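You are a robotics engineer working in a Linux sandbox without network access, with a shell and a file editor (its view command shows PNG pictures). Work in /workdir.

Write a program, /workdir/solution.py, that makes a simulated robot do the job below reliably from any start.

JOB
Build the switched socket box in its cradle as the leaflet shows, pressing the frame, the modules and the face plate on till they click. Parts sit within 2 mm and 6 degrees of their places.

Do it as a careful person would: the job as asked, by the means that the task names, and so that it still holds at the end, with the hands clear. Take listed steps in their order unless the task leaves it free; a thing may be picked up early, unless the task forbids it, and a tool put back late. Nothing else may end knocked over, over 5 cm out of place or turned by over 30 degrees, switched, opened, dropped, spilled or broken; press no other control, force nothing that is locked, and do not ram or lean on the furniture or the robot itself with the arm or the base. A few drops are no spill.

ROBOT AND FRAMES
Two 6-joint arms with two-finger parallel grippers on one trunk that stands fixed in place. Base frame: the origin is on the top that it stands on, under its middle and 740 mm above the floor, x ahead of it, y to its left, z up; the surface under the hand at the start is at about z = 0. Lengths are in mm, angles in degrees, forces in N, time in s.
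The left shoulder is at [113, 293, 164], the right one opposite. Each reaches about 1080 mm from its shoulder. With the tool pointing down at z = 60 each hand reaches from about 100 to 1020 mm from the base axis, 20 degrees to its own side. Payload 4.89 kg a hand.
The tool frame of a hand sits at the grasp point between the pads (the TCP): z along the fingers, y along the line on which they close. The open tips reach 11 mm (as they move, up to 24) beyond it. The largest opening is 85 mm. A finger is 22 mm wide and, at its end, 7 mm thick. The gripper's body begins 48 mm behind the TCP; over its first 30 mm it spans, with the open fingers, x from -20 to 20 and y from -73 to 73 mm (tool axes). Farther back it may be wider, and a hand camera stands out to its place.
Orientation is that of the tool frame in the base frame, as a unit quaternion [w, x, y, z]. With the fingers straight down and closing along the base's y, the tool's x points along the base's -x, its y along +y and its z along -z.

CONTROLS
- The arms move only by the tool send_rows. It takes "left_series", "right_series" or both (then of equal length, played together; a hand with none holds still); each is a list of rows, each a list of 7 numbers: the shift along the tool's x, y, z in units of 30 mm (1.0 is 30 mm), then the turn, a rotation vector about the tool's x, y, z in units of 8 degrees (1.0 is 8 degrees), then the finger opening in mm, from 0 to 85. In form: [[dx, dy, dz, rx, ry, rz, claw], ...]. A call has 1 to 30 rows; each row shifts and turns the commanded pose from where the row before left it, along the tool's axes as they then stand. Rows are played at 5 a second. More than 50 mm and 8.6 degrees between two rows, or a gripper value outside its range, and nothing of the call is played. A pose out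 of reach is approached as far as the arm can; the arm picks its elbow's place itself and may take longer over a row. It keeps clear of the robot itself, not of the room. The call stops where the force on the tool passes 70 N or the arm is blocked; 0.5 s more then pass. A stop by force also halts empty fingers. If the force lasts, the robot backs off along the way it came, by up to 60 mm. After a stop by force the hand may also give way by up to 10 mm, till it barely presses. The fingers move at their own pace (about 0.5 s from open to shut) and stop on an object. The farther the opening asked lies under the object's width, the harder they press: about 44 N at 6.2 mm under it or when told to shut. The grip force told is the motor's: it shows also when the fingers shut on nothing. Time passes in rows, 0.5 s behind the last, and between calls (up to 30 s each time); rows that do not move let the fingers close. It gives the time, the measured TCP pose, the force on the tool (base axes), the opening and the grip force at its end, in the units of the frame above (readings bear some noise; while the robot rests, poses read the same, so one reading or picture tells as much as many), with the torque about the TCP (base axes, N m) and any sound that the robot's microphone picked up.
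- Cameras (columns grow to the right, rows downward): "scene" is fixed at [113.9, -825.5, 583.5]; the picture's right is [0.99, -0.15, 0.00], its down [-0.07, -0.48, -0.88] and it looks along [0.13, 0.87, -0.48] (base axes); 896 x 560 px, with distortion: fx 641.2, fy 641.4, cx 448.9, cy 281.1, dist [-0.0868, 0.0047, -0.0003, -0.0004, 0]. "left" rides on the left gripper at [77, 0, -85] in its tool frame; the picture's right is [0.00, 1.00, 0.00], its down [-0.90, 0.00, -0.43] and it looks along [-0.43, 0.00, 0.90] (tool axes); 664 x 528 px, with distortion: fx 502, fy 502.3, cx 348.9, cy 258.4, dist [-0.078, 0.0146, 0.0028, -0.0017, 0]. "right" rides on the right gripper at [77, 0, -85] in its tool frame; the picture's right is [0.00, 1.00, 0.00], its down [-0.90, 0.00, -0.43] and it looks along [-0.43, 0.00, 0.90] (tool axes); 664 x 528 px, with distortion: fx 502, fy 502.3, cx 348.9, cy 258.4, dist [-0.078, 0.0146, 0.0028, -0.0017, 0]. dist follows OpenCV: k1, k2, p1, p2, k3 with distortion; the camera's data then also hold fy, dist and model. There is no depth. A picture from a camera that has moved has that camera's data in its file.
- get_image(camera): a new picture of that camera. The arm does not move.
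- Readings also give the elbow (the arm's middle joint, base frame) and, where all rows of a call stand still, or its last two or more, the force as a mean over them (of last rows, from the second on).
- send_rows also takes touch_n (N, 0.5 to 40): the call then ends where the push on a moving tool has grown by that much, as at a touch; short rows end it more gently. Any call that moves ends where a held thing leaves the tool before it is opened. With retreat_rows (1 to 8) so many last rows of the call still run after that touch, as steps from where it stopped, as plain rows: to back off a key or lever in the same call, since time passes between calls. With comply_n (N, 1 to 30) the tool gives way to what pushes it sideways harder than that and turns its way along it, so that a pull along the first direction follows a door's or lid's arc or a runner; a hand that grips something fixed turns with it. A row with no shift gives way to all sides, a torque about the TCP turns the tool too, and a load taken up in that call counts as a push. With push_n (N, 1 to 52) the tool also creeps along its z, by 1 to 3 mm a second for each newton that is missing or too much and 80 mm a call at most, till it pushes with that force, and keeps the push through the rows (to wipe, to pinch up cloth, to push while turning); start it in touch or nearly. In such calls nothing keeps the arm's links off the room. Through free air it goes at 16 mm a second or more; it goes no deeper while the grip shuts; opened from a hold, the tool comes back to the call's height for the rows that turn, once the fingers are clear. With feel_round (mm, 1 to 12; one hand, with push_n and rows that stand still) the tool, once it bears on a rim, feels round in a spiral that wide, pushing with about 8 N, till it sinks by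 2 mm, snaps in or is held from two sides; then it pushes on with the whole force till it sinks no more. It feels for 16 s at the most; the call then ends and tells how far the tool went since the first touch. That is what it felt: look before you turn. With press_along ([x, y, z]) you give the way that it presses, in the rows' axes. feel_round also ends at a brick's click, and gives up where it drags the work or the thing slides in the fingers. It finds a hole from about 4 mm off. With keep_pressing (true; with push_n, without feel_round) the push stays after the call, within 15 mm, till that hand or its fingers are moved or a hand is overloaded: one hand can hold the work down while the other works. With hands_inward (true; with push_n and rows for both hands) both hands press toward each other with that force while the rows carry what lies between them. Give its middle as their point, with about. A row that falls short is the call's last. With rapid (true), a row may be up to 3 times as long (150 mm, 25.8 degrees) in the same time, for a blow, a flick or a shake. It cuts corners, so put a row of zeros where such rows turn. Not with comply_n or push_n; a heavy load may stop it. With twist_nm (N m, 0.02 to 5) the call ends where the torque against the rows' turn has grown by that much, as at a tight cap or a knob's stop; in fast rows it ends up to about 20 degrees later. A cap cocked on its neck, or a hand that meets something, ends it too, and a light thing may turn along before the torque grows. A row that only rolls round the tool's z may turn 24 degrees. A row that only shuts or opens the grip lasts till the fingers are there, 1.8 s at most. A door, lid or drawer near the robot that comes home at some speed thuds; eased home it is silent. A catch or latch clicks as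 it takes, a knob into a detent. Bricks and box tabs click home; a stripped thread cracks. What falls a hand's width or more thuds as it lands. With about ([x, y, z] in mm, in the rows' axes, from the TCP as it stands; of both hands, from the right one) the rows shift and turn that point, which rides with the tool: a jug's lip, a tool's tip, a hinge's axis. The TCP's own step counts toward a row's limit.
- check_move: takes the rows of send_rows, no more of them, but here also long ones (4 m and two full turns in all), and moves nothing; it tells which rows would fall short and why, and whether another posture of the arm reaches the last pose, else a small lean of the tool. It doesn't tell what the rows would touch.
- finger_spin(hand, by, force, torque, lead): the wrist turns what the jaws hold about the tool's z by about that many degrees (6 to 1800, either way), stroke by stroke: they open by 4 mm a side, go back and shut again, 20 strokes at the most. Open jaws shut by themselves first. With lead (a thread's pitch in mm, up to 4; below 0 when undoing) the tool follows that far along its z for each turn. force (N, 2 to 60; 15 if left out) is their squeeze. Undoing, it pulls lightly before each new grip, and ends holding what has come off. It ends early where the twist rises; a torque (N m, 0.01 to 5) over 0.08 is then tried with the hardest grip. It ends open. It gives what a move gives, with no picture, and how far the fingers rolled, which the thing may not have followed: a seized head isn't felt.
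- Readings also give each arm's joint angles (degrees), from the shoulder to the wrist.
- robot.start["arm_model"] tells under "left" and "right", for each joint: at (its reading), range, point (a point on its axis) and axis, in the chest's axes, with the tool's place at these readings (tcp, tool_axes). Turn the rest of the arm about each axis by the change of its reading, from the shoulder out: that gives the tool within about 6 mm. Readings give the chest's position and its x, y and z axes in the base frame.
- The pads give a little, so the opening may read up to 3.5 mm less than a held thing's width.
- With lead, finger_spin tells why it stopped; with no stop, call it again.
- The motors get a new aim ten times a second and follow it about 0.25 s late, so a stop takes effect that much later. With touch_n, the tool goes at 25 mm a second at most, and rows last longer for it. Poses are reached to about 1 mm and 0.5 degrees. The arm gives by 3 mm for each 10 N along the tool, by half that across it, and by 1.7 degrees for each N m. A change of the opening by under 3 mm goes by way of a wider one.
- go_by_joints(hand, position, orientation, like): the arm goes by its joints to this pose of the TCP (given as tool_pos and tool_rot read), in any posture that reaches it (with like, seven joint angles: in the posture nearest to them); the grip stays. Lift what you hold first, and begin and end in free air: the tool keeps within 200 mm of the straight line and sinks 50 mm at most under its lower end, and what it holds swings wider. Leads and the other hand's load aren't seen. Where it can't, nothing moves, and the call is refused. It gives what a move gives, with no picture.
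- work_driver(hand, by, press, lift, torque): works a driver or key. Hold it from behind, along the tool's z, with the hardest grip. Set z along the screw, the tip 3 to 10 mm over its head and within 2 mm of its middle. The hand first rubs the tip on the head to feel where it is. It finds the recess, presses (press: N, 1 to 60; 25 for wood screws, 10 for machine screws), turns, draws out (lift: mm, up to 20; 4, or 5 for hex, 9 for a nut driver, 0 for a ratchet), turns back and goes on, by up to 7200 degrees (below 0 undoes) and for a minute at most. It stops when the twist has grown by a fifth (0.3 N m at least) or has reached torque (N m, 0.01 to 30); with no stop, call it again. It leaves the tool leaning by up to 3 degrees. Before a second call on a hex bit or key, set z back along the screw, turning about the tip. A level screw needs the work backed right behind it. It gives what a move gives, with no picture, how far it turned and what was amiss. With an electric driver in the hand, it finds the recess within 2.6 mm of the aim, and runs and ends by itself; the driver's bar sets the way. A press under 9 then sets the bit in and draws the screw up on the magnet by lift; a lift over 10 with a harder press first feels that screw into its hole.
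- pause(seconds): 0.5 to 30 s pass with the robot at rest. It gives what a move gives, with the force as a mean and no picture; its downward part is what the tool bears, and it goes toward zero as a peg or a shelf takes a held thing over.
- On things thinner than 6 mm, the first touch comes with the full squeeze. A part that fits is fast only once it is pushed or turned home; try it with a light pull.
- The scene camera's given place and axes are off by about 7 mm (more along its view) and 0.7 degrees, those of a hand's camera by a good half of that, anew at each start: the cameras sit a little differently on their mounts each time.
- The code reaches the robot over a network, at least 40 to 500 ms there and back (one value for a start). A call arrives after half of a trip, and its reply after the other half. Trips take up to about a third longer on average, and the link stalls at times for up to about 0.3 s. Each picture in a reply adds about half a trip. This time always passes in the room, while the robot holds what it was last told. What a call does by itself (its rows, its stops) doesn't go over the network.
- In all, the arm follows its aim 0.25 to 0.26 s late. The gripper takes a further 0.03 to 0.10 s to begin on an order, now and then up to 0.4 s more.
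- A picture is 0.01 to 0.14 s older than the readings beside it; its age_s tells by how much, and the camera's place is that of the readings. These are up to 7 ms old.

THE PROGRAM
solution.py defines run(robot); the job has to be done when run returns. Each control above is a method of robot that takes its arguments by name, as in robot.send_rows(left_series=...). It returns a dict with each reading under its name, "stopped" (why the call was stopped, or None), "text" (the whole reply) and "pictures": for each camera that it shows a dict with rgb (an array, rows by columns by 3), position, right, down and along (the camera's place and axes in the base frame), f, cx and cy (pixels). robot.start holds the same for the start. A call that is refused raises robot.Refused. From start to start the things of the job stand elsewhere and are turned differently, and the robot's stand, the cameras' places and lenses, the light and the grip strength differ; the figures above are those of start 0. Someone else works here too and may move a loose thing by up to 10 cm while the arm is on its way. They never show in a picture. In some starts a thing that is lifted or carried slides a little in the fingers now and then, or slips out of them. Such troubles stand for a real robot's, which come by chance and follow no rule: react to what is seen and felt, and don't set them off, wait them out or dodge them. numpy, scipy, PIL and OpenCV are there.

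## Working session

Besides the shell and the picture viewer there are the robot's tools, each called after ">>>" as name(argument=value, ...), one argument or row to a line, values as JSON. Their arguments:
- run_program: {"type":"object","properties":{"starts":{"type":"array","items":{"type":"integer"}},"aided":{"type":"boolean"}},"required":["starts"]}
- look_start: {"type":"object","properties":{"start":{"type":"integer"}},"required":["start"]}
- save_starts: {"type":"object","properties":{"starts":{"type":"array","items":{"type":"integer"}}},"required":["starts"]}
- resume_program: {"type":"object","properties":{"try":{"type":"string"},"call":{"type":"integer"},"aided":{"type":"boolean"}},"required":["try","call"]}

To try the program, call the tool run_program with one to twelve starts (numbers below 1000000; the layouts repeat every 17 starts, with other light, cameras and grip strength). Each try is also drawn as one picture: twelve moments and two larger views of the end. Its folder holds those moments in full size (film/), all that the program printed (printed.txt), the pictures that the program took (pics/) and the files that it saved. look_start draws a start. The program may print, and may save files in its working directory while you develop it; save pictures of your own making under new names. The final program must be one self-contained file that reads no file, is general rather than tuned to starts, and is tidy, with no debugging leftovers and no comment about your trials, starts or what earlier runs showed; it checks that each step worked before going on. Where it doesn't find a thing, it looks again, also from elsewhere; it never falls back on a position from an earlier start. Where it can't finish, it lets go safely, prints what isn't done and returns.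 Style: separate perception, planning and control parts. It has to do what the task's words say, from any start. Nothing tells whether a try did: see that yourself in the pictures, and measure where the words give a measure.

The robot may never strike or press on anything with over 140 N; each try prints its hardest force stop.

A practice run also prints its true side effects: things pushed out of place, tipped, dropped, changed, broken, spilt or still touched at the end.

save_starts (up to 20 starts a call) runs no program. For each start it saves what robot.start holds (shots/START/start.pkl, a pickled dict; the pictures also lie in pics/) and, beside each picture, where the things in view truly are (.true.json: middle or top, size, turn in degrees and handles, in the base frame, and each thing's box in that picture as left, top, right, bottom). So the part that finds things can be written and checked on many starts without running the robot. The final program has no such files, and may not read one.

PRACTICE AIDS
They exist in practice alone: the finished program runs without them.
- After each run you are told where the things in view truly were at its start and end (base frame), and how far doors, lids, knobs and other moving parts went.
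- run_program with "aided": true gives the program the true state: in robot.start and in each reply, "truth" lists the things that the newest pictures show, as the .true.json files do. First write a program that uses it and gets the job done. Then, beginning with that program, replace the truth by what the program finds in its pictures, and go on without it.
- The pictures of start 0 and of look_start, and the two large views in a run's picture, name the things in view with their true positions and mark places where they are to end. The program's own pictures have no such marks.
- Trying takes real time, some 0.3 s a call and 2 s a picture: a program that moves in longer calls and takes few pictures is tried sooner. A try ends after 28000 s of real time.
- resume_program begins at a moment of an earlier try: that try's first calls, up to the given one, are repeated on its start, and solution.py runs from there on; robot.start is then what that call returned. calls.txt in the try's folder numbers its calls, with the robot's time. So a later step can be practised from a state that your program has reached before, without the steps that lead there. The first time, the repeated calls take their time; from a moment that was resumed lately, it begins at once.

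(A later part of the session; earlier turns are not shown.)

```bash
cd /workdir/dev; cat src/22_colour.py
```

```text
# ======================================================================================
# Perception: colours, and finding things by them
# ======================================================================================

# Per material, its looks in light, shade and glare: log brightness, log red/green, log blue/green, and their spreads.
TINTS = np.array([
    (MAT, 4.57, -0.21, -0.14, 0.16, 0.035, 0.025), (MAT, 4.10, -0.21, -0.16, 0.40, 0.045, 0.035),
    (MAT, 4.75, -0.13, -0.15, 0.14, 0.040, 0.025), (WOOD, 4.72, 0.17, -0.28, 0.18, 0.030, 0.035),
    (WOOD, 4.25, 0.19, -0.31, 0.40, 0.035, 0.045), (WOOD, 4.55, 0.00, -0.22, 0.25, 0.100, 0.035),
    (BROWN, 4.15, 0.28, -0.37, 0.45, 0.050, 0.060), (BROWN, 4.85, 0.24, -0.26, 0.20, 0.050, 0.050),
    (WHITE, 5.32, 0.03, -0.04, 0.17, 0.025, 0.025), (WHITE, 4.85, 0.04, -0.06, 0.30, 0.045, 0.040),
    (GREY, 4.80, 0.00, 0.00, 0.13, 0.022, 0.022), (GREY, 4.35, 0.02, -0.02, 0.30, 0.040, 0.040),
    (DARK, 3.85, 0.04, -0.03, 0.22, 0.040, 0.035), (DARK, 3.30, 0.04, -0.07, 0.42, 0.075, 0.065),
    (DARK, 4.35, 0.04, -0.04, 0.35, 0.050, 0.050),
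    (RED, 4.25, 1.03, -0.17, 0.30, 0.120, 0.060), (RED, 4.90, 0.60, -0.14, 0.30, 0.170, 0.060),
    (GREEN, 4.40, -0.58, -0.40, 0.22, 0.120, 0.045), (GREEN, 3.70, -0.63, -0.43, 0.35, 0.140, 0.060),
    (BRASS, 4.80, 0.21, -0.62, 0.30, 0.090, 0.130), (BRASS, 4.30, 0.25, -0.90, 0.30, 0.130, 0.150)], np.float32)


def tint_likelihood(tints, row):
    distance = np.square((tints - row[1:4]) / row[4:]) @ np.ones(3, np.float32)
    return np.square(1.0 / np.square(1.0 + distance / 6.0)) / row[4:].prod()


def material_fits(view):
    """For each material and pixel, how well the colour fits, from 0 to 1. The mat and the board give the white balance."""
    logs = np.log(view.rgb + 6.0)
    tints = np.dstack([logs.mean(axis=2), logs[..., 0] - logs[..., 1], logs[..., 2] - logs[..., 1]])
    samples, references = tints[::8, ::8].reshape(-1, 3), TINTS[(0, 3), 1:4]
    cast_of_light = np.zeros(3, np.float32)
    for spread in (0.09, 0.07, 0.05, 0.04, 0.04):
        offsets = samples[:, None] - references - cast_of_light
        weights = np.exp(-0.5 * np.square(offsets / (0.4, spread, spread)).sum(axis=2))
        cast_of_light += (offsets * weights[..., None]).sum(axis=(0, 1)) / (weights.sum() + 20.0)
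    tints -= cast_of_light
    likelihoods = np.zeros((UNKNOWN + 1, *tints.shape[:2]), np.float32)
    likelihoods[UNKNOWN] = 2.0
    for row in TINTS:
        likelihoods[int(row[0])] += tint_likelihood(tints, row)
    return np.sqrt(likelihoods / likelihoods.max(axis=0))


def outline(view, points):
    """The pixel polygon of a convex solid, or None if it lies behind the camera."""
    local = apply(inverse(view.pose), points)
    if np.ptp(local, axis=0).max() > 70.0:
        shares = np.linspace(0.0, 1.0, 9)[:, None, None, None]
        local = (shares * local[:, None] + (1.0 - shares) * local).reshape(-1, 3)
    local = local[local[:, 2] > 10.0]
    return cv2.convexHull(view.pixels(local).round().astype(np.int32)) if len(local) > 2 else None


class Evidence:
    """What each pixel of a view says for each material (up to 1) or for what is known to be there (down to -1)."""

    def __init__(self, view, scene):
        self.view, self.scene = view, list(scene)
        if view.fits is None:
            view.fits = material_fits(view)
        expected = np.zeros(view.fits.shape, np.uint8)
        expected[:BROWN + 1] = 1
        for shape, placed in self.scene + [view.fingers]:
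            margin = 1.5 * view.focal[0] / max(np.linalg.norm(apply(placed, shape.middle) - view.origin), 130.0)
            for points, material in shape.solids:
                polygon = outline(view, apply(placed, points)) if material > BROWN else None
                if polygon is not None:
                    cv2.fillConvexPoly(expected[material], polygon, 1)
                    cv2.polylines(expected[material], [polygon], True, 1, 1 if material == UNKNOWN else int(2 * margin) + 1)
        self.hidden = expected[UNKNOWN] > 0
        expected[UNKNOWN] = 1
        self.odds = (view.fits - (view.fits * expected).max(axis=0)) * ~self.hidden
        self.odds[:, (0, -1)] = self.odds[:, :, (0, -1)] = 0.0
        self.unexplained = self.odds[WHITE:UNKNOWN].max(axis=0) > 0.35

    def index(self, materials, pixels):
        """Where the odds of materials at pixels lie in the flattened array."""
        width, height = self.view.size
        columns = np.minimum(np.maximum(pixels[..., 0] + 0.5, 0.0), width - 1.0).astype(np.int32)
        rows = np.minimum(np.maximum(pixels[..., 1] + 0.5, 0.0), height - 1.0).astype(np.int32)
        return (materials * height + rows) * width + columns

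    def at(self, materials, pixels):
        return self.odds.take(self.index(materials, pixels))


def poses_around(pivot, vectors):
    """The pivot's pose after each of many shifts and turns along its own axes."""
    moves = np.tile(np.eye(4), (len(vectors), 1, 1))
    moves[:, :3, :3], moves[:, :3, 3] = Rotation.from_rotvec(vectors[:, 3:], degrees=True).as_matrix(), vectors[:, :3]
    return pivot @ moves


def fit_colours(evidences, shape, placed, sigmas, frame=None, rounds=7):
    """The pose, within about these sigmas along the given frame's axes, at which a shape covers its colours best."""
    random = np.random.default_rng(0)
    pivot = pose(None if frame is None else frame[:3, :3], apply(placed, shape.middle))
    points, areas, materials = shape.sample(600)
    points, areas = apply(placed, points), areas @ placed[:3, :3].T
    shown = []
    for evidence in evidences:
        sights = points - evidence.view.origin
        ranges, facing = np.linalg.norm(sights, axis=1), -(unit(sights) * unit(areas)).sum(axis=1)
        distances = cast([(shape, placed), *evidence.scene], evidence.view.origin, unit(sights))[0]
        shown.append(np.where(facing > 0.0, distances > ranges - 4.0, facing > -0.3))
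    points, areas = apply(inverse(pivot), points), areas @ pivot[:3, :3]
    mean, spread = np.zeros(6), np.array(sigmas, float)
    for _ in range(rounds):
        vectors = mean + spread * random.standard_normal((100, 6))
        merits = np.zeros(len(vectors))
        for evidence, keep in zip(evidences, shown):
            to_camera = inverse(evidence.view.pose) @ poses_around(pivot, vectors)
            turned = to_camera[:, :3, :3].transpose(0, 2, 1)
            local = points[keep] @ turned + to_camera[:, None, :3, 3]
            weights = np.maximum(-((areas[keep] @ turned) * local).sum(axis=2), 0.0) / np.maximum(local[..., 2], 50.0) ** 3
            merits += (weights * evidence.at(materials[keep], evidence.view.pixels(local))).sum(axis=1)
        merits -= 0.004 * np.abs(merits).max() * np.square(vectors / np.maximum(sigmas, 1e-6)).sum(axis=1)
        best = vectors[np.argsort(-merits)[:12]]
        mean, spread = best.mean(axis=0), 0.35 * spread + 0.75 * best.std(axis=0)
    return pivot @ twist(mean) @ inverse(pivot) @ placed


def agreement(evidence, shape, placed):
    """How well a posed shape explains the colours (up to 1), and the share of it that the view shows."""
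    view = evidence.view
    corners = view.project(apply(placed, shape.corners))
    scale = view.focal[0] / np.linalg.norm(apply(placed, shape.middle) - view.origin)
    low, high = corners.min(axis=0) - 4.0 * scale, corners.max(axis=0) + 4.0 * scale
    stride = max(np.sqrt(np.prod(high - low) / 3000.0), 1.0)
    grid = np.dstack(np.meshgrid(np.arange(low[0], high[0], stride), np.arange(low[1], high[1], stride)))
    pixels = grid.reshape(-1, 2)
    rays = view.rays(pixels)
    distances, materials = cast([(shape, placed)], view.origin, rays)[:2]
    columns, rows = np.clip(pixels + 0.5, 0, view.size - 1).astype(int).T
    covered, open_to_view = np.isfinite(distances), view.inside(pixels, 0.0) & ~evidence.hidden[rows, columns]
    shown = covered & open_to_view & (cast(evidence.scene, view.origin, rays)[0] > distances - 3.0)
    kernel = np.ones((2 * int(3.0 * scale / stride + 0.5) + 1,) * 2, np.uint8)
    around = cv2.dilate(covered.reshape(grid.shape[:2]).astype(np.uint8), kernel).ravel().astype(bool) & ~covered
    spill = (around & open_to_view & evidence.unexplained[rows, columns]).sum()
    support = evidence.at(materials[shown], pixels[shown]).sum()
    return float((support - 0.5 * spill) / max(shown.sum(), 10)), float(shown.sum() / max(covered.sum(), 1))


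def level_under(scene, points):
    """The height of the table, or of what is known to stand on it, under points."""
    heights = np.zeros(len(points))
    for shape, placed in scene:
        above = apply(inverse(placed), np.c_[points[:, :2], np.full(len(points), 300.0)])
        heights = np.maximum(heights, 300.0 - shape.cast(above, np.tile(-placed[2, :3], (len(points), 1)))[0])
    return heights


def set_down(scene, shape, placed, origin=None):
    """The pose moved up or down, or along the line of sight from an origin, till the shape rests on the scene."""
    points = apply(placed, shape.sample(100)[0])
    middle = apply(placed, shape.middle)
    points = middle + (points - middle) * (0.75, 0.75, 1.0)
    lowest = apply(placed, shape.corners)[:, 2].min()
    rise = np.percentile(level_under(scene, points), 80, method="lower") - lowest
    way = UP if origin is None else (origin - middle) / (origin - middle)[2]
    return shift(*(rise * way)) @ placed


@dataclass(eq=False)
class Sighting:
    """A part as the pictures show it."""
    kind: Kind
    pose: np.ndarray
    colours: float
    edges: float
    share: float
    distance: float
    inspected: bool = False
    failures: int = 0

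    @property
    def merit(self):
        """How well the pictures bear it out, with a little in favour of a part that stands upright."""
        return self.colours + self.edges + self.kind.upright_bonus * (self.tilt < 35.0)

    @property
    def clarity(self):
        return self.merit * min(self.share / 0.9, 1.0) + 0.3 * (self.distance < 280.0) + 0.3 * self.inspected

    @property
    def middle(self):
        return apply(self.pose, self.kind.shape.middle)

    @property
    def tilt(self):
        return angle_between(self.pose[:3, 2], UP)


def blobs(evidence):
    """Patches of unexplained pixels that are big enough for a part, the biggest first: pixels and area in square mm."""
    view = evidence.view
    size = max(int(round(1.2 * view.focal[0] / view.origin[2])), 3)
    mask = cv2.morphologyEx(evidence.unexplained.astype(np.uint8), cv2.MORPH_CLOSE, np.ones((2, 2), np.uint8))
    mask = cv2.morphologyEx(mask, cv2.MORPH_OPEN, np.ones((size, size), np.uint8))
    count, labels, stats, centres = cv2.connectedComponentsWithStats(cv2.dilate(mask, np.ones((size + 1, size + 1), np.uint8)))
    ranges = np.linalg.norm(view.on_level(centres, 15.0) - view.origin, axis=1)
    found = []
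    for label in np.flatnonzero(stats[:, 4] * (ranges / view.focal[0]) ** 2 > 70.0):
        pixels = np.argwhere((labels == label) & (mask > 0))[:, ::-1]
        if label and len(pixels):
            found.append((pixels, len(pixels) * (ranges[label] / view.focal[0]) ** 2))
    return sorted(found, key=lambda blob: -blob[1])


def guesses(evidence, pixels, area, shape, rests):
    """For each way of lying, the rough pose at which a shape covers most of a blob, with the area covered."""
    view = evidence.view
    low, high = pixels.min(axis=0), pixels.max(axis=0)
    centre = (low + high) / 2
    spot = view.on_level([centre], 15.0)
    level, sight = level_under(evidence.scene, spot)[0], view.origin - spot[0]
    stride = int(max(3.5 * view.focal[0] / np.linalg.norm(sight), np.sqrt(np.prod(high - low + 1.0) / 200.0)))
    seeds = np.dstack(np.meshgrid(*[np.arange(-span, span + 1) for span in (high - low) // (2 * stride)])).reshape(-1, 2) * stride
    points, areas, materials = shape.sample(260)
    for rest in rests:
        height = level + apply(rest, shape.middle)[2]
        spot = view.on_level([centre], height)[0]
        yaws = np.arange(0.0, 180.0 if abs(rest[2, 2]) > 0.99 else 360.0, 7.5 if shape.half[0] > 30.0 else 15.0)
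        poses = poses_around(shift(*spot[:2], level), np.c_[np.zeros((len(yaws), 5)), yaws]) @ rest
        weights = np.maximum(unit(sight) @ poses[:, :3, :3] @ areas.T, 0.0)
        if weights.sum(axis=1).min() > 3.5 * area:
            continue
        indices = evidence.index(materials, view.project(points @ poses[:, :3, :3].transpose(0, 2, 1) + poses[:, None, :3, 3]))
        merits = np.array([evidence.odds.take(index[weight > 0.0] + (seeds @ (1, view.size[0]))[:, None], mode="clip")
                           @ weight[weight > 0.0] for index, weight in zip(indices, weights)])
        best, seed = np.unravel_index(merits.argmax(), merits.shape)
        if merits.max() > 0.15 * weights[best].sum():
            yield merits.max(), shift(*(view.on_level([centre + seeds[seed]], height)[0] - spot)) @ poses[best]


LYING_STILL = np.array([3.0, 3.0, 0.8, 0.4, 0.4, 10.0])
LYING_ASKEW = np.array([4.0, 4.0, 4.0, 12.0, 12.0, 10.0])
LYING_ANYHOW = np.array([7.0, 7.0, 9.0, 28.0, 28.0, 20.0])


def measure(evidences, kind, placed, sigmas, frame=None):
    """A part's pose in some views, first by its colours and then by its edges, with how well both agree."""
    views, scene = [evidence.view for evidence in evidences], evidences[0].scene
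    rough = fit_colours(evidences, kind.shape, placed, sigmas, frame)
    reach = np.linalg.norm(apply(rough, kind.shape.middle) - views[-1].origin)
    reaches = (5.0, 3.0, 2.0, 1.5) if reach < 280.0 else (3.0, 1.5)
    fitted, edges = fit_edges(views, kind.shape, rough, scene, placed, sigmas, reaches, frame)
    colours, shares = np.array([agreement(evidence, kind.shape, fitted) for evidence in evidences]).T
    return Sighting(kind, fitted, float(colours @ shares / max(shares.sum(), 0.4)), edges, float(shares.max()), reach)


def identify(evidence, pixels, area, kinds):
    """The parts that a blob may be, the likeliest first."""
    candidates = [(merit, kind, placed) for kind in kinds for merit, placed in guesses(evidence, pixels, area, kind.shape, kind.rests)]
    candidates.sort(key=lambda candidate: -candidate[0])
    sightings = []
    for merit, kind, placed in candidates[:5]:
        if merit > 0.65 * candidates[0][0]:
            placed = set_down(evidence.scene, kind.shape, placed, evidence.view.origin)
            sightings.append(measure([evidence], kind, placed, LYING_STILL))
    return sorted(sightings, key=lambda sighting: -sighting.merit)


def find_parts(view, scene, kinds, on_table):
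    """All loose parts that a view shows in front of a known scene."""
    found, tried = [], []
    for _ in range(3):
        evidence = Evidence(view, scene + [(sighting.kind.shape, sighting.pose) for sighting in found])
        evidence.scene, known = list(scene), len(found)
        for pixels, area in blobs(evidence):
            spot = view.on_level([pixels.mean(axis=0)], 15.0)[0]
            if area < 15000.0 and on_table(spot) and not any(np.linalg.norm(spot - other) < 5.0 for other in tried):
                tried.append(spot)
                found += [sighting for sighting in identify(evidence, pixels, area, kinds)[:1] if sighting.merit > 0.55]
        if len(found) == known:
            break
    return found


def scrutinise(evidences, spot, kinds):
    """The part that close views show near a spot, however it lies, or None."""
    starts = []
    for evidence in evidences:
        centre = evidence.view.project(spot)
        near = [(np.linalg.norm(pixels[::7] - centre, axis=1).min(), pixels, area) for pixels, area in blobs(evidence)]
        distance, pixels, area = min(near, key=lambda blob: blob[0], default=(np.inf, None, None))
        if distance < 70.0:
            starts += [start for start in identify(evidence, pixels, area, kinds)[:3] if np.linalg.norm(start.middle - spot) < 60.0]
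    best = None
    for sigmas, handicap, good in ((LYING_STILL, 0.0, 0.0), (LYING_ASKEW, 0.09, np.inf), (LYING_ANYHOW, 0.12, 1.15)):
        if best is None or best[0] < good:
            for start in starts:
                sighting = measure(evidences, start.kind, start.pose, sigmas)
                if best is None or sighting.merit - handicap > best[0]:
                    best = (sighting.merit - handicap, sighting)


def find_shell(view):
    """The pose of the empty shell in a view, or None. It may be turned the wrong way round."""
    evidence, sightings = Evidence(view, []), []
    for pixels, area in blobs(evidence):
        if 4000.0 < area < 25000.0:
            for _, placed in guesses(evidence, pixels, area, SHELL.shape, [shift(z=BOARD_THICKNESS)]):
                sightings += [measure([evidence], SHELL, placed @ turn("z", flip), np.array([4.0, 4.0, 5.0, 0.4, 0.4, 5.0]))
                              for flip in (0.0, 180.0)]
    best = max(sightings, key=lambda sighting: sighting.clarity, default=None)
    return best.pose if best is not None and best.clarity > 1.3 else None


def survey_box(views, shape, candidates, scene, mount):
    """The camera's pose in the tool frame and the box's pose, from views all round it and its rough poses; None if they disagree."""
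    sigmas = np.array([7.0, 7.0, 5.0, 0.5, 0.5, 1.5])
    evidences = [Evidence(view, scene) for view in views]
    fits = max(([fit_edges([evidence.view], shape, fit_colours([evidence], shape, rough, sigmas), scene, rough, sigmas,
                           (10.0, 6.0, 4.0, 2.5, 1.5)) for evidence in evidences] for rough in candidates),
               key=lambda found: sum(edges for _, edges in found))
    clear = [(view, placed) for view, (placed, edges) in zip(views, fits) if edges > 0.4]
    if len(clear) < 3:
        return None
    mount, placed, edges = calibrate([view for view, _ in clear], shape, [placed for _, placed in clear], scene, mount)
    return (mount, placed) if edges > 0.4 else None


def board_under(views, shell):
    """The board's pose: that of the shell or turned half round, whichever covers more wood."""
    def wood(placed):
        points = apply(placed, [(x, y, 0.0) for x in range(-270, 280, 20) for y in range(-50, 150, 10)])
        seen = [(view, pixels[view.inside(pixels)].astype(int)) for view in views for pixels in [view.project(points)]]
        return sum(view.fits[WOOD, pixels[:, 1], pixels[:, 0]].sum() for view, pixels in seen)

    return max((shell, shell @ turn("z", 180.0)), key=wood)


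def find_leaflet(view):
    """The pose of the leaflet's foot, a long straight border with the mat before it and paper behind, or None."""
    cell, fits = 3.0, material_fits(view)
    ground = np.dstack(np.meshgrid(np.arange(250.0, 750.0, cell), np.arange(-550.0, 550.0, cell), 0.0))
    pixels = view.project(ground).astype(np.float32)
    paper = cv2.remap(fits[[WHITE, GREY]].max(axis=0) - fits[MAT], pixels[..., 0], pixels[..., 1], cv2.INTER_LINEAR)
    offsets = np.dstack(np.meshgrid(np.arange(-40, 41) * cell, np.arange(-85, 86) * cell, 0.0))
    best = (0.45, None)
    for yaw in np.arange(-24.0, 25.0, 1.5):
        x, y, _ = np.moveaxis(apply(turn("z", -yaw), offsets), -1, 0)
        sheet = (x > 0.0) & (x < 12.0) & (np.abs(y) < 210.0)
        mat = (np.abs(x) < 12.0) & (np.abs(y) < 245.0) & ~sheet
        merits = cv2.filter2D(paper, -1, (sheet * 1.0 - mat) / (sheet.sum() + mat.sum()), borderType=cv2.BORDER_CONSTANT)
        if merits.max() > best[0]:
            best = (merits.max(), shift(*ground[np.unravel_index(merits.argmax(), merits.shape)]) @ turn("z", yaw))
    return best[1]
```

```bash
cd /workdir/dev; cat src/30_kin.py src/35_grasp.py
```

```text
# ======================================================================================
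# Planning: the arms' reach and clearance
# ======================================================================================

TRAVEL_HEIGHT = 44.0


def tip_depth(opening):
    """How far the finger tips reach beyond the tool's grasp point."""
    return float(np.interp(opening, (0, 10, 20, 30, 40, 50, 60, 70, 85), (24.1, 24.3, 24.0, 23.4, 22.4, 20.9, 18.8, 16.1, 10.5)))


def beads(capsules, spacing=30.0):
    """Spheres (x, y, z, radius) strung along capsules (start, end, radius)."""
    rows = []
    for start, end, radius in capsules:
        start, end = np.asarray(start, float), np.asarray(end, float)
        shares = np.linspace(0.0, 1.0, int(np.linalg.norm(end - start) / spacing) + 2)[:, None]
        rows.append(np.c_[start + shares * (end - start), np.full(len(shares), radius)])
    return np.vstack(rows)


def sphere_gap(first, second):
    return float((cdist(first[:, :3], second[:, :3]) - first[:, 3:] - second[:, 3]).min())


def carried(frame, spheres):
    return np.c_[apply(frame, spheres[:, :3]), spheres[:, 3]]


@lru_cache(maxsize=None)
def finger_spheres(opening):
    """The two fingers in the tool frame."""
    rows = []
    for x, rise in itertools.product((-8.0, -4.0, 0.0, 4.0, 8.0), (3.0, 7.0, 11.0, 16.0, 22.0, 28.0, 34.0)):
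        rows.append((x, 3.2, rise, 3.2))
    for x, rise in itertools.product((-4.0, 0.0, 4.0), (8.5, 13.0, 18.0, 24.0, 30.0)):
        rows.append((x, 11.0, rise, 4.0))
    for x in (-10.0, 0.0, 10.0):
        rows += [(x, 11.0, 44.0, 10.0), (x, 22.0, 54.0, 10.0)]
    finger = np.array(rows)
    finger[:, 1] += opening / 2
    finger[:, 2] = tip_depth(opening) - finger[:, 2]
    return np.vstack([finger, finger * (1, -1, 1, 1)])


HAND_SPHERES = beads([((0, -54, -62), (0, 54, -62), 21.0), ((0, 0, -95), (0, 0, -140), 42.0),
                      ((77, -6, -96), (77, 6, -96), 24.0), ((40, 0, -125), (85, 0, -108), 20.0),
                      ((-55, 0, -110), (-55, 0, -125), 25.0)], 15.0)


def hand_spheres(tool, opening):
    return carried(tool, np.vstack([finger_spheres(opening), HAND_SPHERES]))


class Kinematics:
    """One six-joint arm with the elbow up and the wrist over the tool, worked out as if it were the right one."""

    LIMITS = np.array([[-165.0, 165.0], [-70.0, 100.0], [12.0, 155.0], [-60.0, 265.0], [25.0, 155.0], [-170.0, 170.0]])

    def __init__(self, model, chest):
        self.mirror = np.diag([1.0, -np.sign(model["point"][0][1]), 1.0, 1.0])
        points = apply(self.mirror, np.array(model["point"]) + chest)
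        tcp = apply(self.mirror, np.array(model["tcp"]) + chest)
        self.base = points[0]
        across = unit(points[1] - self.base)
        self.shoulder_offset, self.elbow_offset, self.wrist_offset = ((points[i] - self.base) @ across for i in (1, 3, 6))
        self.upper_arm = np.linalg.norm(np.cross(points[3] - points[1], across))
        self.forearm = np.linalg.norm(points[4] - points[3])
        fingers = unit(tcp - points[6])
        self.wrist = np.linalg.norm(np.cross(points[6] - points[5], fingers))
        self.hand = (tcp - points[5]) @ fingers
        self.foot = apply(self.mirror, self.base)
        side, inner = self.shoulder_offset, self.elbow_offset
        links = [((0, 0, 0, -self.base[2]), (0, 0, 0, 0), 78.0, 7),
                 ((0, 0, 0, 0), (0, 0, side + 15, 0), 68.0, 6),
                 ((0, 0, side, 0), (1, 0, side, 0), 52.0, 13),
                 ((1, 0, side + 15, 0), (1, 0, inner, 0), 62.0, 6),
                 ((1, 0, inner, 0), (2, 0, inner, 0), 44.0, 13),
                 ((2, 0, inner - 20, 0), (2, 0, self.wrist_offset, 0), 45.0, 6),
                 ((3, -self.wrist - 20, 0, 0), (3, 0, 0, 0), 45.0, 5),
                 ((3, 0, 0, 20), (3, 0, 0, -100), 45.0, 5)]
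        ends = np.array([end for link in links for end in link[:2]], float)
        self.link_frames, self.link_ends = ends[:, 0].astype(int), np.c_[ends[:, 1:], np.ones(len(ends))]
        self.link_index = np.repeat(np.arange(len(links)), [link[3] for link in links])
        self.link_radii = np.array([link[2] for link in links])[self.link_index]
        shares = np.concatenate([np.linspace(0.0, 1.0, link[3]) for link in links])[:, None]
        picks = np.eye(len(ends))
        self.link_weights = (1.0 - shares) * picks[2 * self.link_index] + shares * picks[2 * self.link_index + 1]

    def joints(self, tool):
        """The joint angles that reach a pose, or None."""
        tool = self.mirror @ tool @ self.mirror
        centre = tool[:3, 3] - self.hand * tool[:3, 2] - self.base
        radius = np.hypot(*centre[:2])
        if radius < self.wrist_offset + 20.0:
            return None
        pan = heading(centre) - np.degrees(np.arcsin(self.wrist_offset / radius))
        local = turn("z", -pan)[:3, :3]
        axes, centre = local @ tool[:3, :3], local @ centre
        link = unit(np.cross(axes[:, 2], (0.0, 1.0, 0.0)))
        out, _, high = centre - self.wrist * link
        cosine = (out ** 2 + high ** 2 - self.upper_arm ** 2 - self.forearm ** 2) / (2 * self.upper_arm * self.forearm)
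        if abs(cosine) > 1.0:
            return None
        elbow = np.arccos(cosine)
        lift = np.arctan2(out, high) - np.arctan2(self.forearm * np.sin(elbow), self.upper_arm + self.forearm * cosine)
        pitch = np.arctan2(-link[2], link[0])
        angles = np.r_[pan, np.degrees([lift, elbow, lift + elbow - pitch, np.arccos(axes[1, 2]),
                                        np.arctan2(link @ axes[:, 1], -link @ axes[:, 0])])]
        inside = np.all(angles >= self.LIMITS[:, 0]) and np.all(angles <= self.LIMITS[:, 1])
        return angles if inside else None

    def forward(self, angles):
        """The tool's pose and spheres along the links at these joint angles."""
        pan, lift, elbow, wrist, tilt, roll = angles
        base = shift(*self.base) @ turn("z", pan)
        upper = base @ turn("y", lift) @ shift(z=self.upper_arm)
        fore = upper @ turn("y", elbow) @ shift(z=self.forearm)
        centre = fore @ turn("y", -wrist) @ shift(self.wrist, self.wrist_offset) @ turn("x", 90.0 - tilt)
        tool = centre @ turn("z", -roll) @ TOOL_DOWN @ shift(z=self.hand)
        frames = self.mirror @ np.array([base, upper, fore, centre])
        ends = np.einsum("nij,nj->ni", frames[self.link_frames], self.link_ends)[:, :3]
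        return self.mirror @ tool @ self.mirror, np.c_[self.link_weights @ ends, self.link_radii]


@dataclass
class Block:
    """A box that the hands must keep out of."""
    pose: np.ndarray
    half: np.ndarray
    owner: object = None


def blocks_of(shape, placed, owner=None):
    spans = [(points.min(axis=0), points.max(axis=0)) for points, _ in shape.solids]
    return [Block(placed @ shift(*(low + high) / 2), (high - low) / 2, owner) for low, high in spans]


def bench_blocks(bench):
    """The obstacles on the bench. What lies behind the leaflet, or far out before it is found, counts as a wall."""
    if bench.leaflet is None:
        return [Block(shift(1100.0), np.array([500.0, 2000.0, 2000.0])), Block(shift(880.0), np.array([500.0, 2000.0, 270.0]))]
    blocks = [Block(shift(apply(bench.leaflet, (190.0, 0.0, 0.0))[0] + 500.0), np.array([500.0, 2000.0, 2000.0])),
              Block(bench.leaflet @ turn("y", 35.0) @ shift(58.0, 0.0, 160.0), np.array([60.0, 218.0, 165.0]))]
    if bench.shell is not None:
        blocks += blocks_of(BOARD, bench.board) + blocks_of(bench.box, bench.shell)
    return blocks + [block for part in bench.loose for block in blocks_of(part.kind.shape, part.pose, part)]


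class Space:
    """What one arm has to keep clear of: the table, blocks on it, the trunk and the other arm."""

    def __init__(self, kinematics, blocks, robot_spheres):
        self.kinematics = kinematics
        self.blocks = blocks
        self.robot_spheres = robot_spheres
        self.frames = np.array([inverse(block.pose) for block in blocks]).reshape(-1, 4, 4)
        self.halves = np.array([block.half for block in blocks]).reshape(-1, 3)

    def without(self, owner):
        return Space(self.kinematics, [block for block in self.blocks if block.owner is not owner], self.robot_spheres)

    def room(self, spheres):
        """The least distance of spheres from the table and the blocks, up to 40 mm."""
        least = min((spheres[:, 2] - spheres[:, 3]).min(), 40.0)
        middle = spheres[:, :3].mean(axis=0)
        extent = (np.linalg.norm(spheres[:, :3] - middle, axis=1) + spheres[:, 3]).max()
        near = (np.abs(self.frames[:, :3, :3] @ middle + self.frames[:, :3, 3]) - self.halves).max(axis=1) < extent + 40.0
        if near.any():
            local = spheres[:, :3] @ self.frames[near, :3, :3].transpose(0, 2, 1) + self.frames[near, None, :3, 3]
            outside = np.abs(local) - self.halves[near, None]
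            distances = np.linalg.norm(np.maximum(outside, 0.0), axis=2) + np.minimum(outside.max(axis=2), 0.0)
            least = min(least, (distances - spheres[:, 3]).min())
        return float(least)

    def finger_room(self, tool, opening):
        return self.room(carried(tool, finger_spheres(opening)))

    def arm_room(self, tool):
        """The least distance of the hand's body and the arm's outer links from anything; below 0 if out of reach."""
        angles = self.kinematics.joints(tool)
        if angles is None:
            return -100.0
        links, index = self.kinematics.forward(angles)[1], self.kinematics.link_index
        hand = carried(tool, HAND_SPHERES)
        wrist = np.vstack([hand, links[index >= 5]])
        moving = np.vstack([hand, links[index >= 2]])
        return min(self.room(wrist), sphere_gap(moving, self.robot_spheres), sphere_gap(wrist, links[index < 3]))

    def allows(self, tool, opening, load=None, margin=6.0):
        """Whether the arm, the fingers and a load (spheres in the tool frame) keep a margin at a pose."""
        if self.arm_room(tool) < min(margin, 6.0) or self.finger_room(tool, opening) < margin:
            return False
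        return load is None or self.room(carried(tool, load)) >= margin


def subdivide(waypoints, step, angle):
    """The poses after the first, with more put in so that none lies farther than a step from the last."""
    path = []
    for start, end in zip(waypoints, waypoints[1:]):
        distance, turning = gap(start, end)
        count = int(np.ceil(max(distance / step, turning / angle) - 1e-6))
        path += [blend(start, end, (i + 1) / count) for i in range(count)]
    return path


def crossing(kinematics, start, end, around):
    """Poses from start to end, straight or around the arm's foot, turning the way that the joints allow."""
    first, last = kinematics.joints(start), kinematics.joints(end)
    if first is None or last is None:
        return None
    count = int(np.ceil(max(gap(start, end)[0] / 40.0, np.abs(last - first).max() / 7.0, 1.0)))
    ends = [tool[:3, 3] - kinematics.foot for tool in (start, end)]
    path = []
    for share in np.linspace(0.0, 1.0, count + 1):
        offset = ends[0] + share * (ends[1] - ends[0])
        if around:
            radius = np.interp(share, (0, 1), [np.hypot(*point[:2]) for point in ends])
            bearing = np.radians(np.interp(share, (0, 1), [heading(point) for point in ends]))
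            offset[:2] = radius * np.cos(bearing), radius * np.sin(bearing)
        path.append(pose(kinematics.forward(first + share * (last - first))[0][:3, :3], kinematics.foot + offset))
    return path


def drawn_in(kinematics, tool):
    """The pose at the same height and bearing, close to the arm's foot, with the fingers straight down."""
    offset = (tool[:3, 3] - kinematics.foot) * (1.0, 1.0, 0.0)
    upright = turned_in_place(tool, swing(tool[:3, 2], -UP))
    return shift(*(unit(offset) * 330.0 - offset)) @ upright


def routes(space, start, goal, opening, load=None, margin=8.0):
    """Free ways from start to goal, the lowest first: up, across and down."""
    kinematics = space.kinematics

    def free(path):
        stages = subdivide(path, 12.0 if min(tool[2, 3] for tool in path) < 140.0 else 30.0, 8.0)
        middle = [tool for tool in stages if min(gap(tool, start)[0], gap(tool, goal)[0]) > 14.0]
        return all(space.allows(tool, opening, load, margin) for i in (3, 1, 2, 0) for tool in middle[i::4])

    hanging = hand_spheres(np.eye(4), opening) if load is None else np.vstack([hand_spheres(np.eye(4), opening), load])

    def lowest(tool):
        return (apply(tool, hanging[:, :3])[:, 2] - hanging[:, 3]).min()

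    low = max(min(start[2, 3], goal[2, 3]), *(tool[2, 3] - lowest(tool) + TRAVEL_HEIGHT + margin for tool in (start, goal)))
    for inward, rise, around in itertools.product((False, True), (0.0, 20.0, 45.0, 90.0, 150.0, 230.0), (False, True)):
        lifted = [shift(z=max(low + rise - tool[2, 3], 0.0)) @ tool for tool in (start, goal)]
        ends = [drawn_in(kinematics, tool) for tool in lifted] if inward else lifted
        across = crossing(kinematics, *ends, around)
        if across is not None and min(map(lowest, across)) > TRAVEL_HEIGHT:
            stretches = [across, [start, lifted[0], ends[0]], [ends[1], lifted[1], goal]]
            if all(free(stretch) for stretch in stretches):
                yield stretches[1] + across + stretches[2]


def viewpoint(target, distance, yaw, lean, mount):
    """The tool pose whose camera looks at a point, leaning from straight down toward the heading yaw."""
    camera = turn("z", yaw) @ turn("y", angle_between(mount[:3, 2], UP) - lean) @ TOOL_DOWN @ mount
    return pose(camera[:3, :3], np.asarray(target) - distance * camera[:3, 2]) @ inverse(mount)


def viewpoints(space, scene, target, distance, leans, mount, near, yaws=range(0, 360, 15)):
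    """Free tool poses with a clear sight of a point, by the order of the leans and then by the wrist's way from a pose."""
    here = space.kinematics.joints(near)
    for lean in leans:
        tools = [viewpoint(target, distance, yaw, lean, mount) for yaw in yaws]
        angles = [space.kinematics.joints(tool) for tool in tools]
        ways = [np.inf if end is None else np.abs(end - (end if here is None else here)).sum() for end in angles]
        for tool in (tools[i] for i in np.argsort(ways)):
            camera = tool @ mount
            if space.allows(tool, 85.0, margin=9.0) and cast(scene, camera[:3, 3], camera[None, :3, 2])[0][0] > distance - 45.0:
                yield tool


# ======================================================================================
# Planning: grasps and places
# ======================================================================================

APPROACH = 26.0
RELEASE_GAP = 8.0


@dataclass
class Grasp:
    """A way to take hold of a part."""
    pose: np.ndarray            # the tool's pose in the part's frame
    width: float                # the part's width between the pads
    gape: float = 0.0           # the opening on the way to it
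    flip: float = 0.0           # the turn about its own z with which the part is to go into its seat
    rest: np.ndarray = None     # or the way in which it is to be laid down


def load_spheres(hold):
    shape = hold.kind.shape
    points = apply(hold.pose, np.vstack([shape.sample(60)[0], box(*zip(shape.low, shape.high))]))
    return np.c_[points, np.full(len(points), 1.0)]


def can_work(space, tool, openings, room):
    """Whether the hand can come to a pose along its z and has this much room there at each of these openings."""
    for back in (0.0, 12.0, APPROACH, 45.0):
        stage = tool @ shift(z=-back)
        if space.arm_room(stage) < (6.5 if back >= APPROACH else 3.0):
            return False
        if min(space.finger_room(stage, opening) for opening in openings) < room:
            return False
    return True


def with_gape(space, part, grasp):
    """The grasp with the widest opening that has room round a part, or None."""
    for extra in (14.0, 7.0):
        if can_work(space, part.pose @ grasp.pose, (grasp.width, grasp.width + extra), 0.7):
            return replace(grasp, gape=grasp.width + extra)
    return None


def joint_way(space, start, end):
    angles = [space.kinematics.joints(tool) for tool in (start, end)]
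    return np.inf if angles[1] is None else 0.0 if angles[0] is None else float(np.abs(angles[1] - angles[0]).sum())


def fitting_grasps(space, part, step, seat, near):
    """Grasps by which a part can be picked up and put into a step's seat, the best first."""
    kind, space = part.kind, space.without(part)
    width, top = 2 * kind.grip_zone[:, 1].max(), kind.grip_zone[:, 2].max()
    outward = np.sign(LEAFLET_STEPS[step][1][0, 3])
    slides = [2.5 * outward] if kind in MODULES else [0.0, 0.3 * kind.shape.half[0], -0.3 * kind.shape.half[0]]
    for slide, tilt in itertools.product(slides, (0.0, 10.0, -10.0)):
        options = []
        for hand_flip, flip in itertools.product((0.0, 180.0), repeat=2):
            rise = top - kind.grip_depth + 11.0 * np.sin(np.radians(abs(tilt)))
            in_seat = shift(slide, 0.0, rise) @ turn("y", tilt) @ turn("z", hand_flip) @ TOOL_DOWN @ shift(z=-tip_depth(width))
            grasp = Grasp(turn("z", flip) @ in_seat, width, flip=flip)
            pick, place = part.pose @ grasp.pose, seat @ in_seat
            cost = joint_way(space, near, pick) + joint_way(space, pick, place) + 200.0 * (outward * in_seat[0, 0] > 0.0)
            options.append((cost, place, grasp))
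        for _, place, grasp in sorted(options, key=lambda option: option[0]):
            if can_work(space, place, (width, width + RELEASE_GAP), 0.0) and (grasp := with_gape(space, part, grasp)):
                yield grasp


def pressing_poses(space, step, seat, near):
    """The tool's poses with the finger tips on a step's part in its seat."""
    kind = LEAFLET_STEPS[step][0]
    top = shift(z=kind.grip_zone[:, 2].max())
    tools = [seat @ top @ turn("z", flip) @ TOOL_DOWN @ shift(z=-tip_depth(kind.press_opening)) for flip in (0.0, 180.0)]
    return sorted((tool for tool in tools if space.arm_room(tool) > 3.0), key=lambda tool: joint_way(space, near, tool))


def next_rests(part, axis):
    """The ways to lay a part down after rolling it about one of its axes, each with how far it is from upright."""
    rests = [rest @ turn("z", flip) for rest in part.kind.rests for flip in (0.0, 180.0)]
    return [(angle_between(rest[:3, 2], UP), rest) for rest in rests
            if abs(rest[2, axis]) < 0.1 and angle_between(rest[2, :3], part.pose[2, :3]) < 125.0]


def grasps_across(part, axis, rest):
    """Grasps across one of a part's axes that keep the fingers off the surface as it lies now and as it is to lie, firmest first."""
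    zone = part.kind.grip_zone
    low, high, direction = zone.min(axis=0), zone.max(axis=0), np.eye(3)[axis]
    width = high[axis] - low[axis]
    face = np.array(list(itertools.product(*[[0.0] if i == axis else np.arange(low[i] + 0.75, high[i], 1.5) for i in range(3)])))
    lying = shift(z=-apply(part.pose, part.kind.shape.corners)[:, 2].min()) @ part.pose
    downs = [unit(-placed[2, :3] * (1.0 - direction)) for placed in (lying, rest)]
    options = []
    for tilt, sign in itertools.product(np.arange(-20.0, 21.0, 5.0), (1.0, -1.0)):
        along = twist(np.r_[0.0, 0.0, 0.0, tilt * direction])[:3, :3] @ unit(downs[0] + downs[1])
        axes = pose(np.array([np.cross(sign * direction, along), sign * direction, along]).T, (low + high) / 2)
        spots = apply(inverse(axes), face)
        slides = np.array([(x, 0.0, z) for x in np.arange(-14.0, 14.1, 1.0) for z in spots[:, 2].min() + np.arange(3.0, 22.0, 1.0)])
        areas = 2.25 * ((np.abs(spots[:, 0] - slides[:, :1]) < 11.0) & (spots[:, 2] < slides[:, 2:])).sum(axis=1)
        tips = np.c_[np.array([-11.0, 11.0]), np.zeros((2, 2))]
        for placed in (lying, rest):
            heights = apply(placed @ axes, slides[:, None] + tips)[..., 2].min(axis=1)
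            areas[heights < 1.3] = 0.0
        best = np.argmax(areas - 0.5 * np.abs(slides[:, 0]))
        if areas[best] > 20.0:
            grasp = Grasp(axes @ shift(*slides[best]) @ shift(z=-tip_depth(width)), width, rest=rest)
            options.append((min(areas[best], 200.0) - abs(tilt), grasp))
    return [grasp for _, grasp in sorted(options, key=lambda option: -option[0])]


def free_spots(bench, kind, near):
    """Level places with room for a part and the fingers; first those close to the box, on the side of a point."""
    cell, scene = 5.0, bench.full_scene()
    ground = np.dstack(np.meshgrid(np.arange(-190.0, 220.0, cell), np.arange(-340.0, 341.0, cell))) + bench.shell[:2, 3]
    levels = level_under(scene, ground.reshape(-1, 2)).reshape(ground.shape[:2]).astype(np.float32)
    reach = cv2.getStructuringElement(cv2.MORPH_ELLIPSE, (2 * int((np.hypot(*kind.shape.half[:2]) + 25.0) / cell) + 1,) * 2)
    highest = cv2.dilate(levels, reach, borderValue=100.0)
    free = (highest - cv2.erode(levels, reach) < 1.0) & (highest < BOARD_THICKNESS + 2.0)
    spots = np.dstack([ground, levels])[::6, ::6][free[::6, ::6]]
    return spots[np.argsort(np.linalg.norm(spots - (near + 2.0 * bench.shell[:3, 3]) / 3.0, axis=1))]


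def resting_places(space, spots, hold, rest, tool):
    """Poses at free spots in which a part held like this can be laid down, the nearest first."""
    for spot in spots[:25]:
        places = [shift(*spot) @ turn("z", yaw) @ rest for yaw in range(0, 360, 20)]
        for place in sorted(places, key=lambda place: joint_way(space, tool, place @ inverse(hold.pose))):
            if can_work(space, shift(z=2.0) @ place @ inverse(hold.pose), (hold.width, hold.width + 2 * RELEASE_GAP), 0.5):
                yield place


def rolling_grasps(space, bench, part):
    """Grasps by which a part can be moved to a free spot and, if it does not stand, be rolled nearer to upright."""
    space, spots = space.without(part), free_spots(bench, part.kind, part.middle)
    axes = [axis for axis in (1, 0) if abs(part.pose[2, axis]) < 0.6 and np.ptp(part.kind.grip_zone[:, axis]) < 70.0]
    options = [(round(tilt / 90.0), axis, rest) for axis in axes for tilt, rest in next_rests(part, axis) if tilt < part.tilt + 45.0]
    for _, axis, rest in sorted(options, key=lambda option: option[0]):
        for grasp in grasps_across(part, axis, rest):
            if grasp := with_gape(space, part, grasp):
                hold = Hold(part.kind, inverse(grasp.pose), grasp.width)
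                if next(resting_places(space, spots, hold, rest, part.pose @ grasp.pose), None) is not None:
                    yield grasp
```

```bash
cd /workdir/dev; cat src/40_control.py src/45_hands.py
```

```text
# ======================================================================================
# Control: one arm
# ======================================================================================

class Setback(Exception):
    """Something went wrong that may be tried again."""


class Arm:
    """One arm: keeps track of its aim and its readings, moves it and takes its pictures."""

    def __init__(self, robot, side):
        self.robot, self.side = robot, side
        self.kinematics = Kinematics(robot.start["arm_model"][side], np.array(robot.start["chest position"]))
        self.snaps = 0
        self.read(robot.start)
        self.aim, self.claw = self.tool, 85.0
        self.mount, self.calibrated = inverse(self.tool) @ stated_pose(robot.start["pictures"][side]), False

    def read(self, reply):
        w, x, y, z = reply[self.side + "_tool_rot"]
        self.tool = pose(Rotation.from_quat((x, y, z, w)).as_matrix(), reply[self.side + "_tool_pos"])
        self.joints = np.delete(reply[self.side + "_joint angles"], 2)
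        self.opening = reply[self.side + "_opening"]
        self.force = np.array(reply[self.side + "_contact_force"])
        self.stopped = reply["stopped"]
        self.snaps += any("snap" in line or "click" in line for line in reply["text"].splitlines() if line.startswith("heard"))

    def rows(self, path):
        steps = [untwist(inverse(start) @ end) for start, end in zip([self.aim] + path, path)]
        return [[*map(float, step[:3] / 30.0), *map(float, step[3:] / 8.0), float(self.claw)] for step in steps]

    def follow(self, waypoints, step=45.0, rest=1, **options):
        """Moves through the waypoints and rests some rows; tells whether the last one was reached."""
        path = subdivide([self.aim, *waypoints], step, 8.0)
        path += [(path or [self.aim])[-1]] * rest
        for first in range(0, len(path), 30):
            stretch = path[first:first + 30]
            self.read(self.robot.send_rows(**{self.side + "_series": self.rows(stretch)}, **options))
            distance, angle = gap(self.tool, stretch[-1])
            if self.stopped or distance > 14.0 or angle > 4.0:
                nearest = min([self.aim] + subdivide([self.aim] + stretch, 0.5, 0.5), key=lambda aim: sum(gap(aim, self.tool)))
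                self.aim = nearest if gap(nearest, self.tool)[0] < 4.0 else self.tool
                return False
            self.aim = stretch[-1]
        return True

    def go(self, goal, **options):
        """Moves straight to a pose by the way that the readings show to be left."""
        return self.follow([goal @ inverse(self.tool) @ self.aim], **options)

    def settle(self, goal, slack=0.55, **options):
        """Moves straight to a pose and corrects till the hand stands there; tells whether nothing stopped it."""
        for _ in range(4):
            if np.all(np.abs(untwist(inverse(goal) @ self.tool)) < slack * np.array([1.0, 1.0, 1.4, 0.7, 0.7, 0.7])):
                break
            if not self.go(goal, **options):
                return False
        return True

    def lift(self, height, **options):
        return self.follow([shift(z=height) @ self.aim], **options)

    def can_follow(self, waypoints):
        """Asks the robot whether it can go through the waypoints."""
        path = subdivide([self.aim, *waypoints], 200.0, 30.0) or [self.aim]
        path = [path[i] for i in np.linspace(0, len(path) - 1, min(len(path), 30)).round().astype(int)]
        return "fall short" not in self.robot.check_move(**{self.side + "_series": self.rows(path)})["text"]

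    def set_claw(self, opening):
        self.claw = float(np.clip(opening, 0.0, 85.0))
        self.follow([], rest=3)

    def look(self):
        return View(self.robot.get_image(camera=self.side)["pictures"][self.side], self.tool, self.mount, self.opening)


# ======================================================================================
# Control: both hands and what they can do
# ======================================================================================

PARKED = np.array([-120.0, -5.0, 90.0, 85.0, 90.0, -30.0])
ALONG_PADS = np.array([1.0, 0.0, 1.0, 0.0, 1.0, 0.0])
SQUEEZE = 12.0
HOVER = 22.0
GUARD = {"step": 5.0, "touch_n": 6.0}
NUDGES = [(0.0, 0.0), (0.0, 0.0), (0.0, 0.9), (0.0, -0.9), (0.9, 0.0), (-0.9, 0.0), (0.0, 1.7), (0.0, -1.7), (1.7, 0.0), (-1.7, 0.0)]


class Hands:
    """Both arms, of which one works while the other waits out of its way."""

    def __init__(self, robot):
        self.arm, self.other = Arm(robot, "left"), Arm(robot, "right")
        self.bench = Bench([arm.kinematics.foot for arm in (self.arm, self.other)])
        self.hold = None

    def space(self, arm=None):
        """The space of the working arm, or that of the other one once they have changed over."""
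        arm = arm or self.arm
        idle, joints = (self.other, self.other.joints) if arm is self.arm else (self.arm, PARKED)
        tool, links = idle.kinematics.forward(joints)
        return Space(arm.kinematics, bench_blocks(self.bench), np.vstack([beads(TRUNK), links, hand_spheres(tool, 85.0)[::4]]))

    def outline(self, opening):
        """The fingers' opening and the load that a move has to leave room for."""
        return (opening, None) if self.hold is None else (self.hold.width, load_spheres(self.hold))

    def travel(self, goal, opening=85.0):
        """Takes the hand to a pose through free air; tells whether there was a way."""
        arm = self.arm
        if gap(arm.aim, arm.tool)[0] > 2.5:
            arm.aim = arm.tool
        for path in itertools.islice(routes(self.space(), arm.aim, goal, *self.outline(opening)), 4):
            if arm.can_follow(path):
                if self.hold is None:
                    arm.claw = opening
                if not arm.follow(path, step=45.0 if self.hold is None else 30.0):
                    raise Setback("the hand was stopped on its way")
                return True
        return False

    def approach(self, goal, way, opening=85.0):
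        """Takes the hand to a pose in close quarters, the last stretch gently along a direction; tells whether there was a way."""
        space = self.space()
        stages = (shift(*(-back * way)) @ goal for back in np.arange(0.0, 90.0, 8.0))
        entry = next((stage for stage in stages if space.allows(stage, *self.outline(opening), margin=9.0)), None)
        if entry is None or not self.travel(entry, opening):
            return False
        if not (self.arm.settle(entry, 3.0) and self.arm.settle(goal, 2.0, **GUARD)):
            raise Setback("the hand met something on its way in")
        return True

    def rise(self):
        """Lifts the hand out of close quarters."""
        arm, space = self.arm, self.space()
        heights = np.arange(0.0, 100.0, 8.0)
        clear = (height for height in heights if space.allows(shift(z=height) @ arm.tool, *self.outline(85.0), margin=12.0))
        height = next(clear, 60.0)
        if height and not arm.lift(height, step=10.0) and self.hold is not None:
            raise Setback("the part did not come along")

    def draw_in(self):
        """Takes both hands up and back from wherever they start, and parks one."""
        for arm in (self.arm, self.other):
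            raised = shift(z=max(390.0 - arm.aim[2, 3], 0.0)) @ arm.aim
            arm.follow([raised, drawn_in(arm.kinematics, raised)])
        self.change_over()

    def change_over(self):
        """Parks the working arm and takes the other."""
        if not self.travel(self.arm.kinematics.forward(PARKED)[0]):
            raise Setback("the arm found no way to its parking place")
        self.arm, self.other = self.other, self.arm

    def look_at(self, target, distance, leans, yaws=range(0, 360, 15)):
        """A view of a point from a distance, or None if the hand has no place for it."""
        tools = viewpoints(self.space(), self.bench.scene(), target, distance, leans, self.arm.mount, self.arm.tool, yaws)
        return self.arm.look() if any(map(self.travel, itertools.islice(tools, 5))) else None

    def look_around(self, target, distance):
        """Up to two views of a point from different sides."""
        first = self.look_at(target, distance, (30.0, 15.0, 45.0))
        if first is None:
            return []
        yaw = heading(first.pose[:3, 2])
        second = (self.look_at(target, distance, (40.0, 25.0), yaw + np.array([-110.0, -90.0, -70.0, 70.0, 90.0, 110.0]))
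                  or self.look_at(target, distance + 30.0, (45.0, 5.0), yaw + np.array([-45.0, -20.0, 0.0, 20.0, 45.0])))
        return [first] if second is None else [first, second]

    def grips(self):
        return self.hold is not None and abs(self.arm.opening - self.hold.width) < 3.6

    def watch_hold(self):
        """Measures how the part sits in the fingers now, and gives the view."""
        if not self.grips():
            raise Setback(f"the {self.hold.kind.name} is no longer in the fingers")
        view = self.arm.look()
        self.bench.track_hold(view, self.hold)
        return view

    def pick(self, part, grasp):
        """Picks a part up; tells whether there was a way to it."""
        arm, goal = self.arm, part.pose @ grasp.pose
        if not self.approach(goal @ shift(z=-APPROACH), goal[:3, 2], grasp.gape):
            return False
        part.inspected = False
        if not self.bench.track_part(arm.look(), part):
            raise Setback(f"the {part.kind.name} no longer lies where it was seen")
        goal = part.pose @ grasp.pose
        if not (arm.settle(goal @ shift(z=-APPROACH), 1.2, **GUARD) and arm.settle(goal, 0.7, **GUARD)):
            raise Setback(f"the fingers met something at the {part.kind.name}")
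        miss = twist(untwist(inverse(arm.tool) @ goal) * ALONG_PADS)
        arm.set_claw(grasp.width - SQUEEZE)
        if abs(arm.opening - grasp.width) > 3.0:
            arm.set_claw(grasp.gape)
            raise Setback(f"the fingers did not close on the {part.kind.name}")
        self.hold = Hold(part.kind, miss @ inverse(grasp.pose) @ turn("z", grasp.flip), grasp.width)
        self.bench.forget(part)
        self.rise()
        self.watch_hold()
        return True

    def let_go(self, clearance):
        """Opens the fingers by a clearance and lifts them away."""
        self.arm.set_claw(self.hold.width + clearance)
        self.hold = None
        self.rise()

    def lay_down(self, rest):
        """Lays the held part on a free spot in one of its ways of lying."""
        arm, hold = self.arm, self.hold
        spots = free_spots(self.bench, hold.kind, (arm.tool @ hold.pose)[:3, 3])
        for place in itertools.islice(resting_places(self.space(), spots, hold, rest, arm.tool), 12):
            if self.approach(shift(z=12.0) @ place @ inverse(hold.pose), -UP):
                self.watch_hold()
                arm.settle(shift(z=5.0) @ place @ inverse(hold.pose), 1.5, **GUARD)
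                arm.lift(-12.0, step=1.5, touch_n=3.0)
                self.bench.note(Sighting(hold.kind, place, 0.5, 0.5, 1.0, 0.0))
                return self.let_go(2 * RELEASE_GAP)
        raise Setback(f"there is no place to lay the {hold.kind.name}")

    def over_seat(self, step, height, nudge=(0.0, 0.0)):
        """The tool's pose with the held part at a height over a step's seat."""
        return self.bench.seat(step) @ shift(*nudge, height) @ inverse(self.hold.pose)

    def line_up(self, step, height, nudge):
        """Brings the held part to a height over its seat and corrects by sight till it stands there."""
        arm = self.arm
        for _ in range(3):
            free = arm.settle(self.over_seat(step, height, nudge), 1.0, **GUARD)
            if not free:
                arm.lift(4.0)
            view = self.watch_hold()
            self.bench.track_shell(view, [(self.hold.kind.shape, view.tool @ self.hold.pose)])
            if free and gap(self.over_seat(step, height, nudge), arm.tool)[0] < 2.0:
                break
        if not arm.settle(self.over_seat(step, height, nudge), **GUARD):
            raise Setback(f"something is in the way of the {self.hold.kind.name}")

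    def insert(self, step):
        """Puts the held part into a step's seat and presses it on; tells whether it clicked."""
        arm, kind = self.arm, self.hold.kind
        if not self.approach(self.over_seat(step, kind.lead_in + HOVER), -UP):
            raise Setback(f"there is no way to the box with the {kind.name}")
        self.watch_hold()
        for nudge in NUDGES:
            self.line_up(step, kind.lead_in + 3.5, nudge)
            snaps = arm.snaps
            arm.lift(-kind.lead_in - 8.0, step=2.0, touch_n=5.0)
            if arm.snaps > snaps or arm.tool[2, 3] - self.over_seat(step, 0.0)[2, 3] < kind.entered:
                break
            arm.go(self.over_seat(step, kind.lead_in + 3.5), step=4.0)
        else:
            raise Setback(f"the {kind.name} does not go into its place")
        if kind.snaps and self.grips():
            arm.go(self.over_seat(step, -7.0), step=1.5, touch_n=16.0)
        self.let_go(RELEASE_GAP)
        return arm.snaps > snaps

    def press(self, step):
        """Presses a part that lies in its place home with the finger tips; tells whether it clicked or went all the way."""
        arm, kind, snaps = self.arm, LEAFLET_STEPS[step][0], self.arm.snaps
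        for goal in pressing_poses(self.space(), step, self.bench.seat(step), arm.tool):
            if self.approach(shift(z=kind.lead_in + 6.0) @ goal, -UP, kind.press_opening):
                arm.settle(shift(z=kind.lead_in + 6.0) @ goal, 0.8, **GUARD)
                touched = not arm.go(shift(z=-12.0) @ goal, step=1.5, touch_n=26.0 if kind.snaps else 8.0)
                home = arm.snaps > snaps or touched and abs(arm.tool[2, 3] - goal[2, 3]) < 1.2
                arm.lift(25.0, step=10.0)
                self.rise()
                return home
        raise Setback(f"there is no way to press on the {kind.name}")

    def come_free(self):
        """Gets the hand empty and into free air, whatever went before."""
        if self.hold is not None and not self.grips():
            self.bench.hints.append(apply(self.arm.tool @ self.hold.pose, self.hold.kind.shape.middle) * (1.0, 1.0, 0.0))
            self.hold = None
        self.rise()
        if self.hold is not None:
            placed = self.arm.tool @ self.hold.pose
            rests = [rest @ turn("z", flip) for rest in self.hold.kind.rests for flip in (0.0, 180.0)]
            self.lay_down(min(rests, key=lambda rest: angle_between(rest[2, :3], placed[2, :3])))

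    def withdraw(self):
        """Sets down what may still be held, right where it is, and takes the hand away from the work."""
        if self.grips():
            self.arm.lift(-self.arm.tool[2, 3], step=5.0, touch_n=3.0)
            self.let_go(RELEASE_GAP)
        self.hold = None
        self.rise()
        if not self.travel(drawn_in(self.arm.kinematics, shift(z=300.0 - self.arm.aim[2, 3]) @ self.arm.aim)):
            self.arm.lift(max(200.0 - self.arm.aim[2, 3], 0.0))
```

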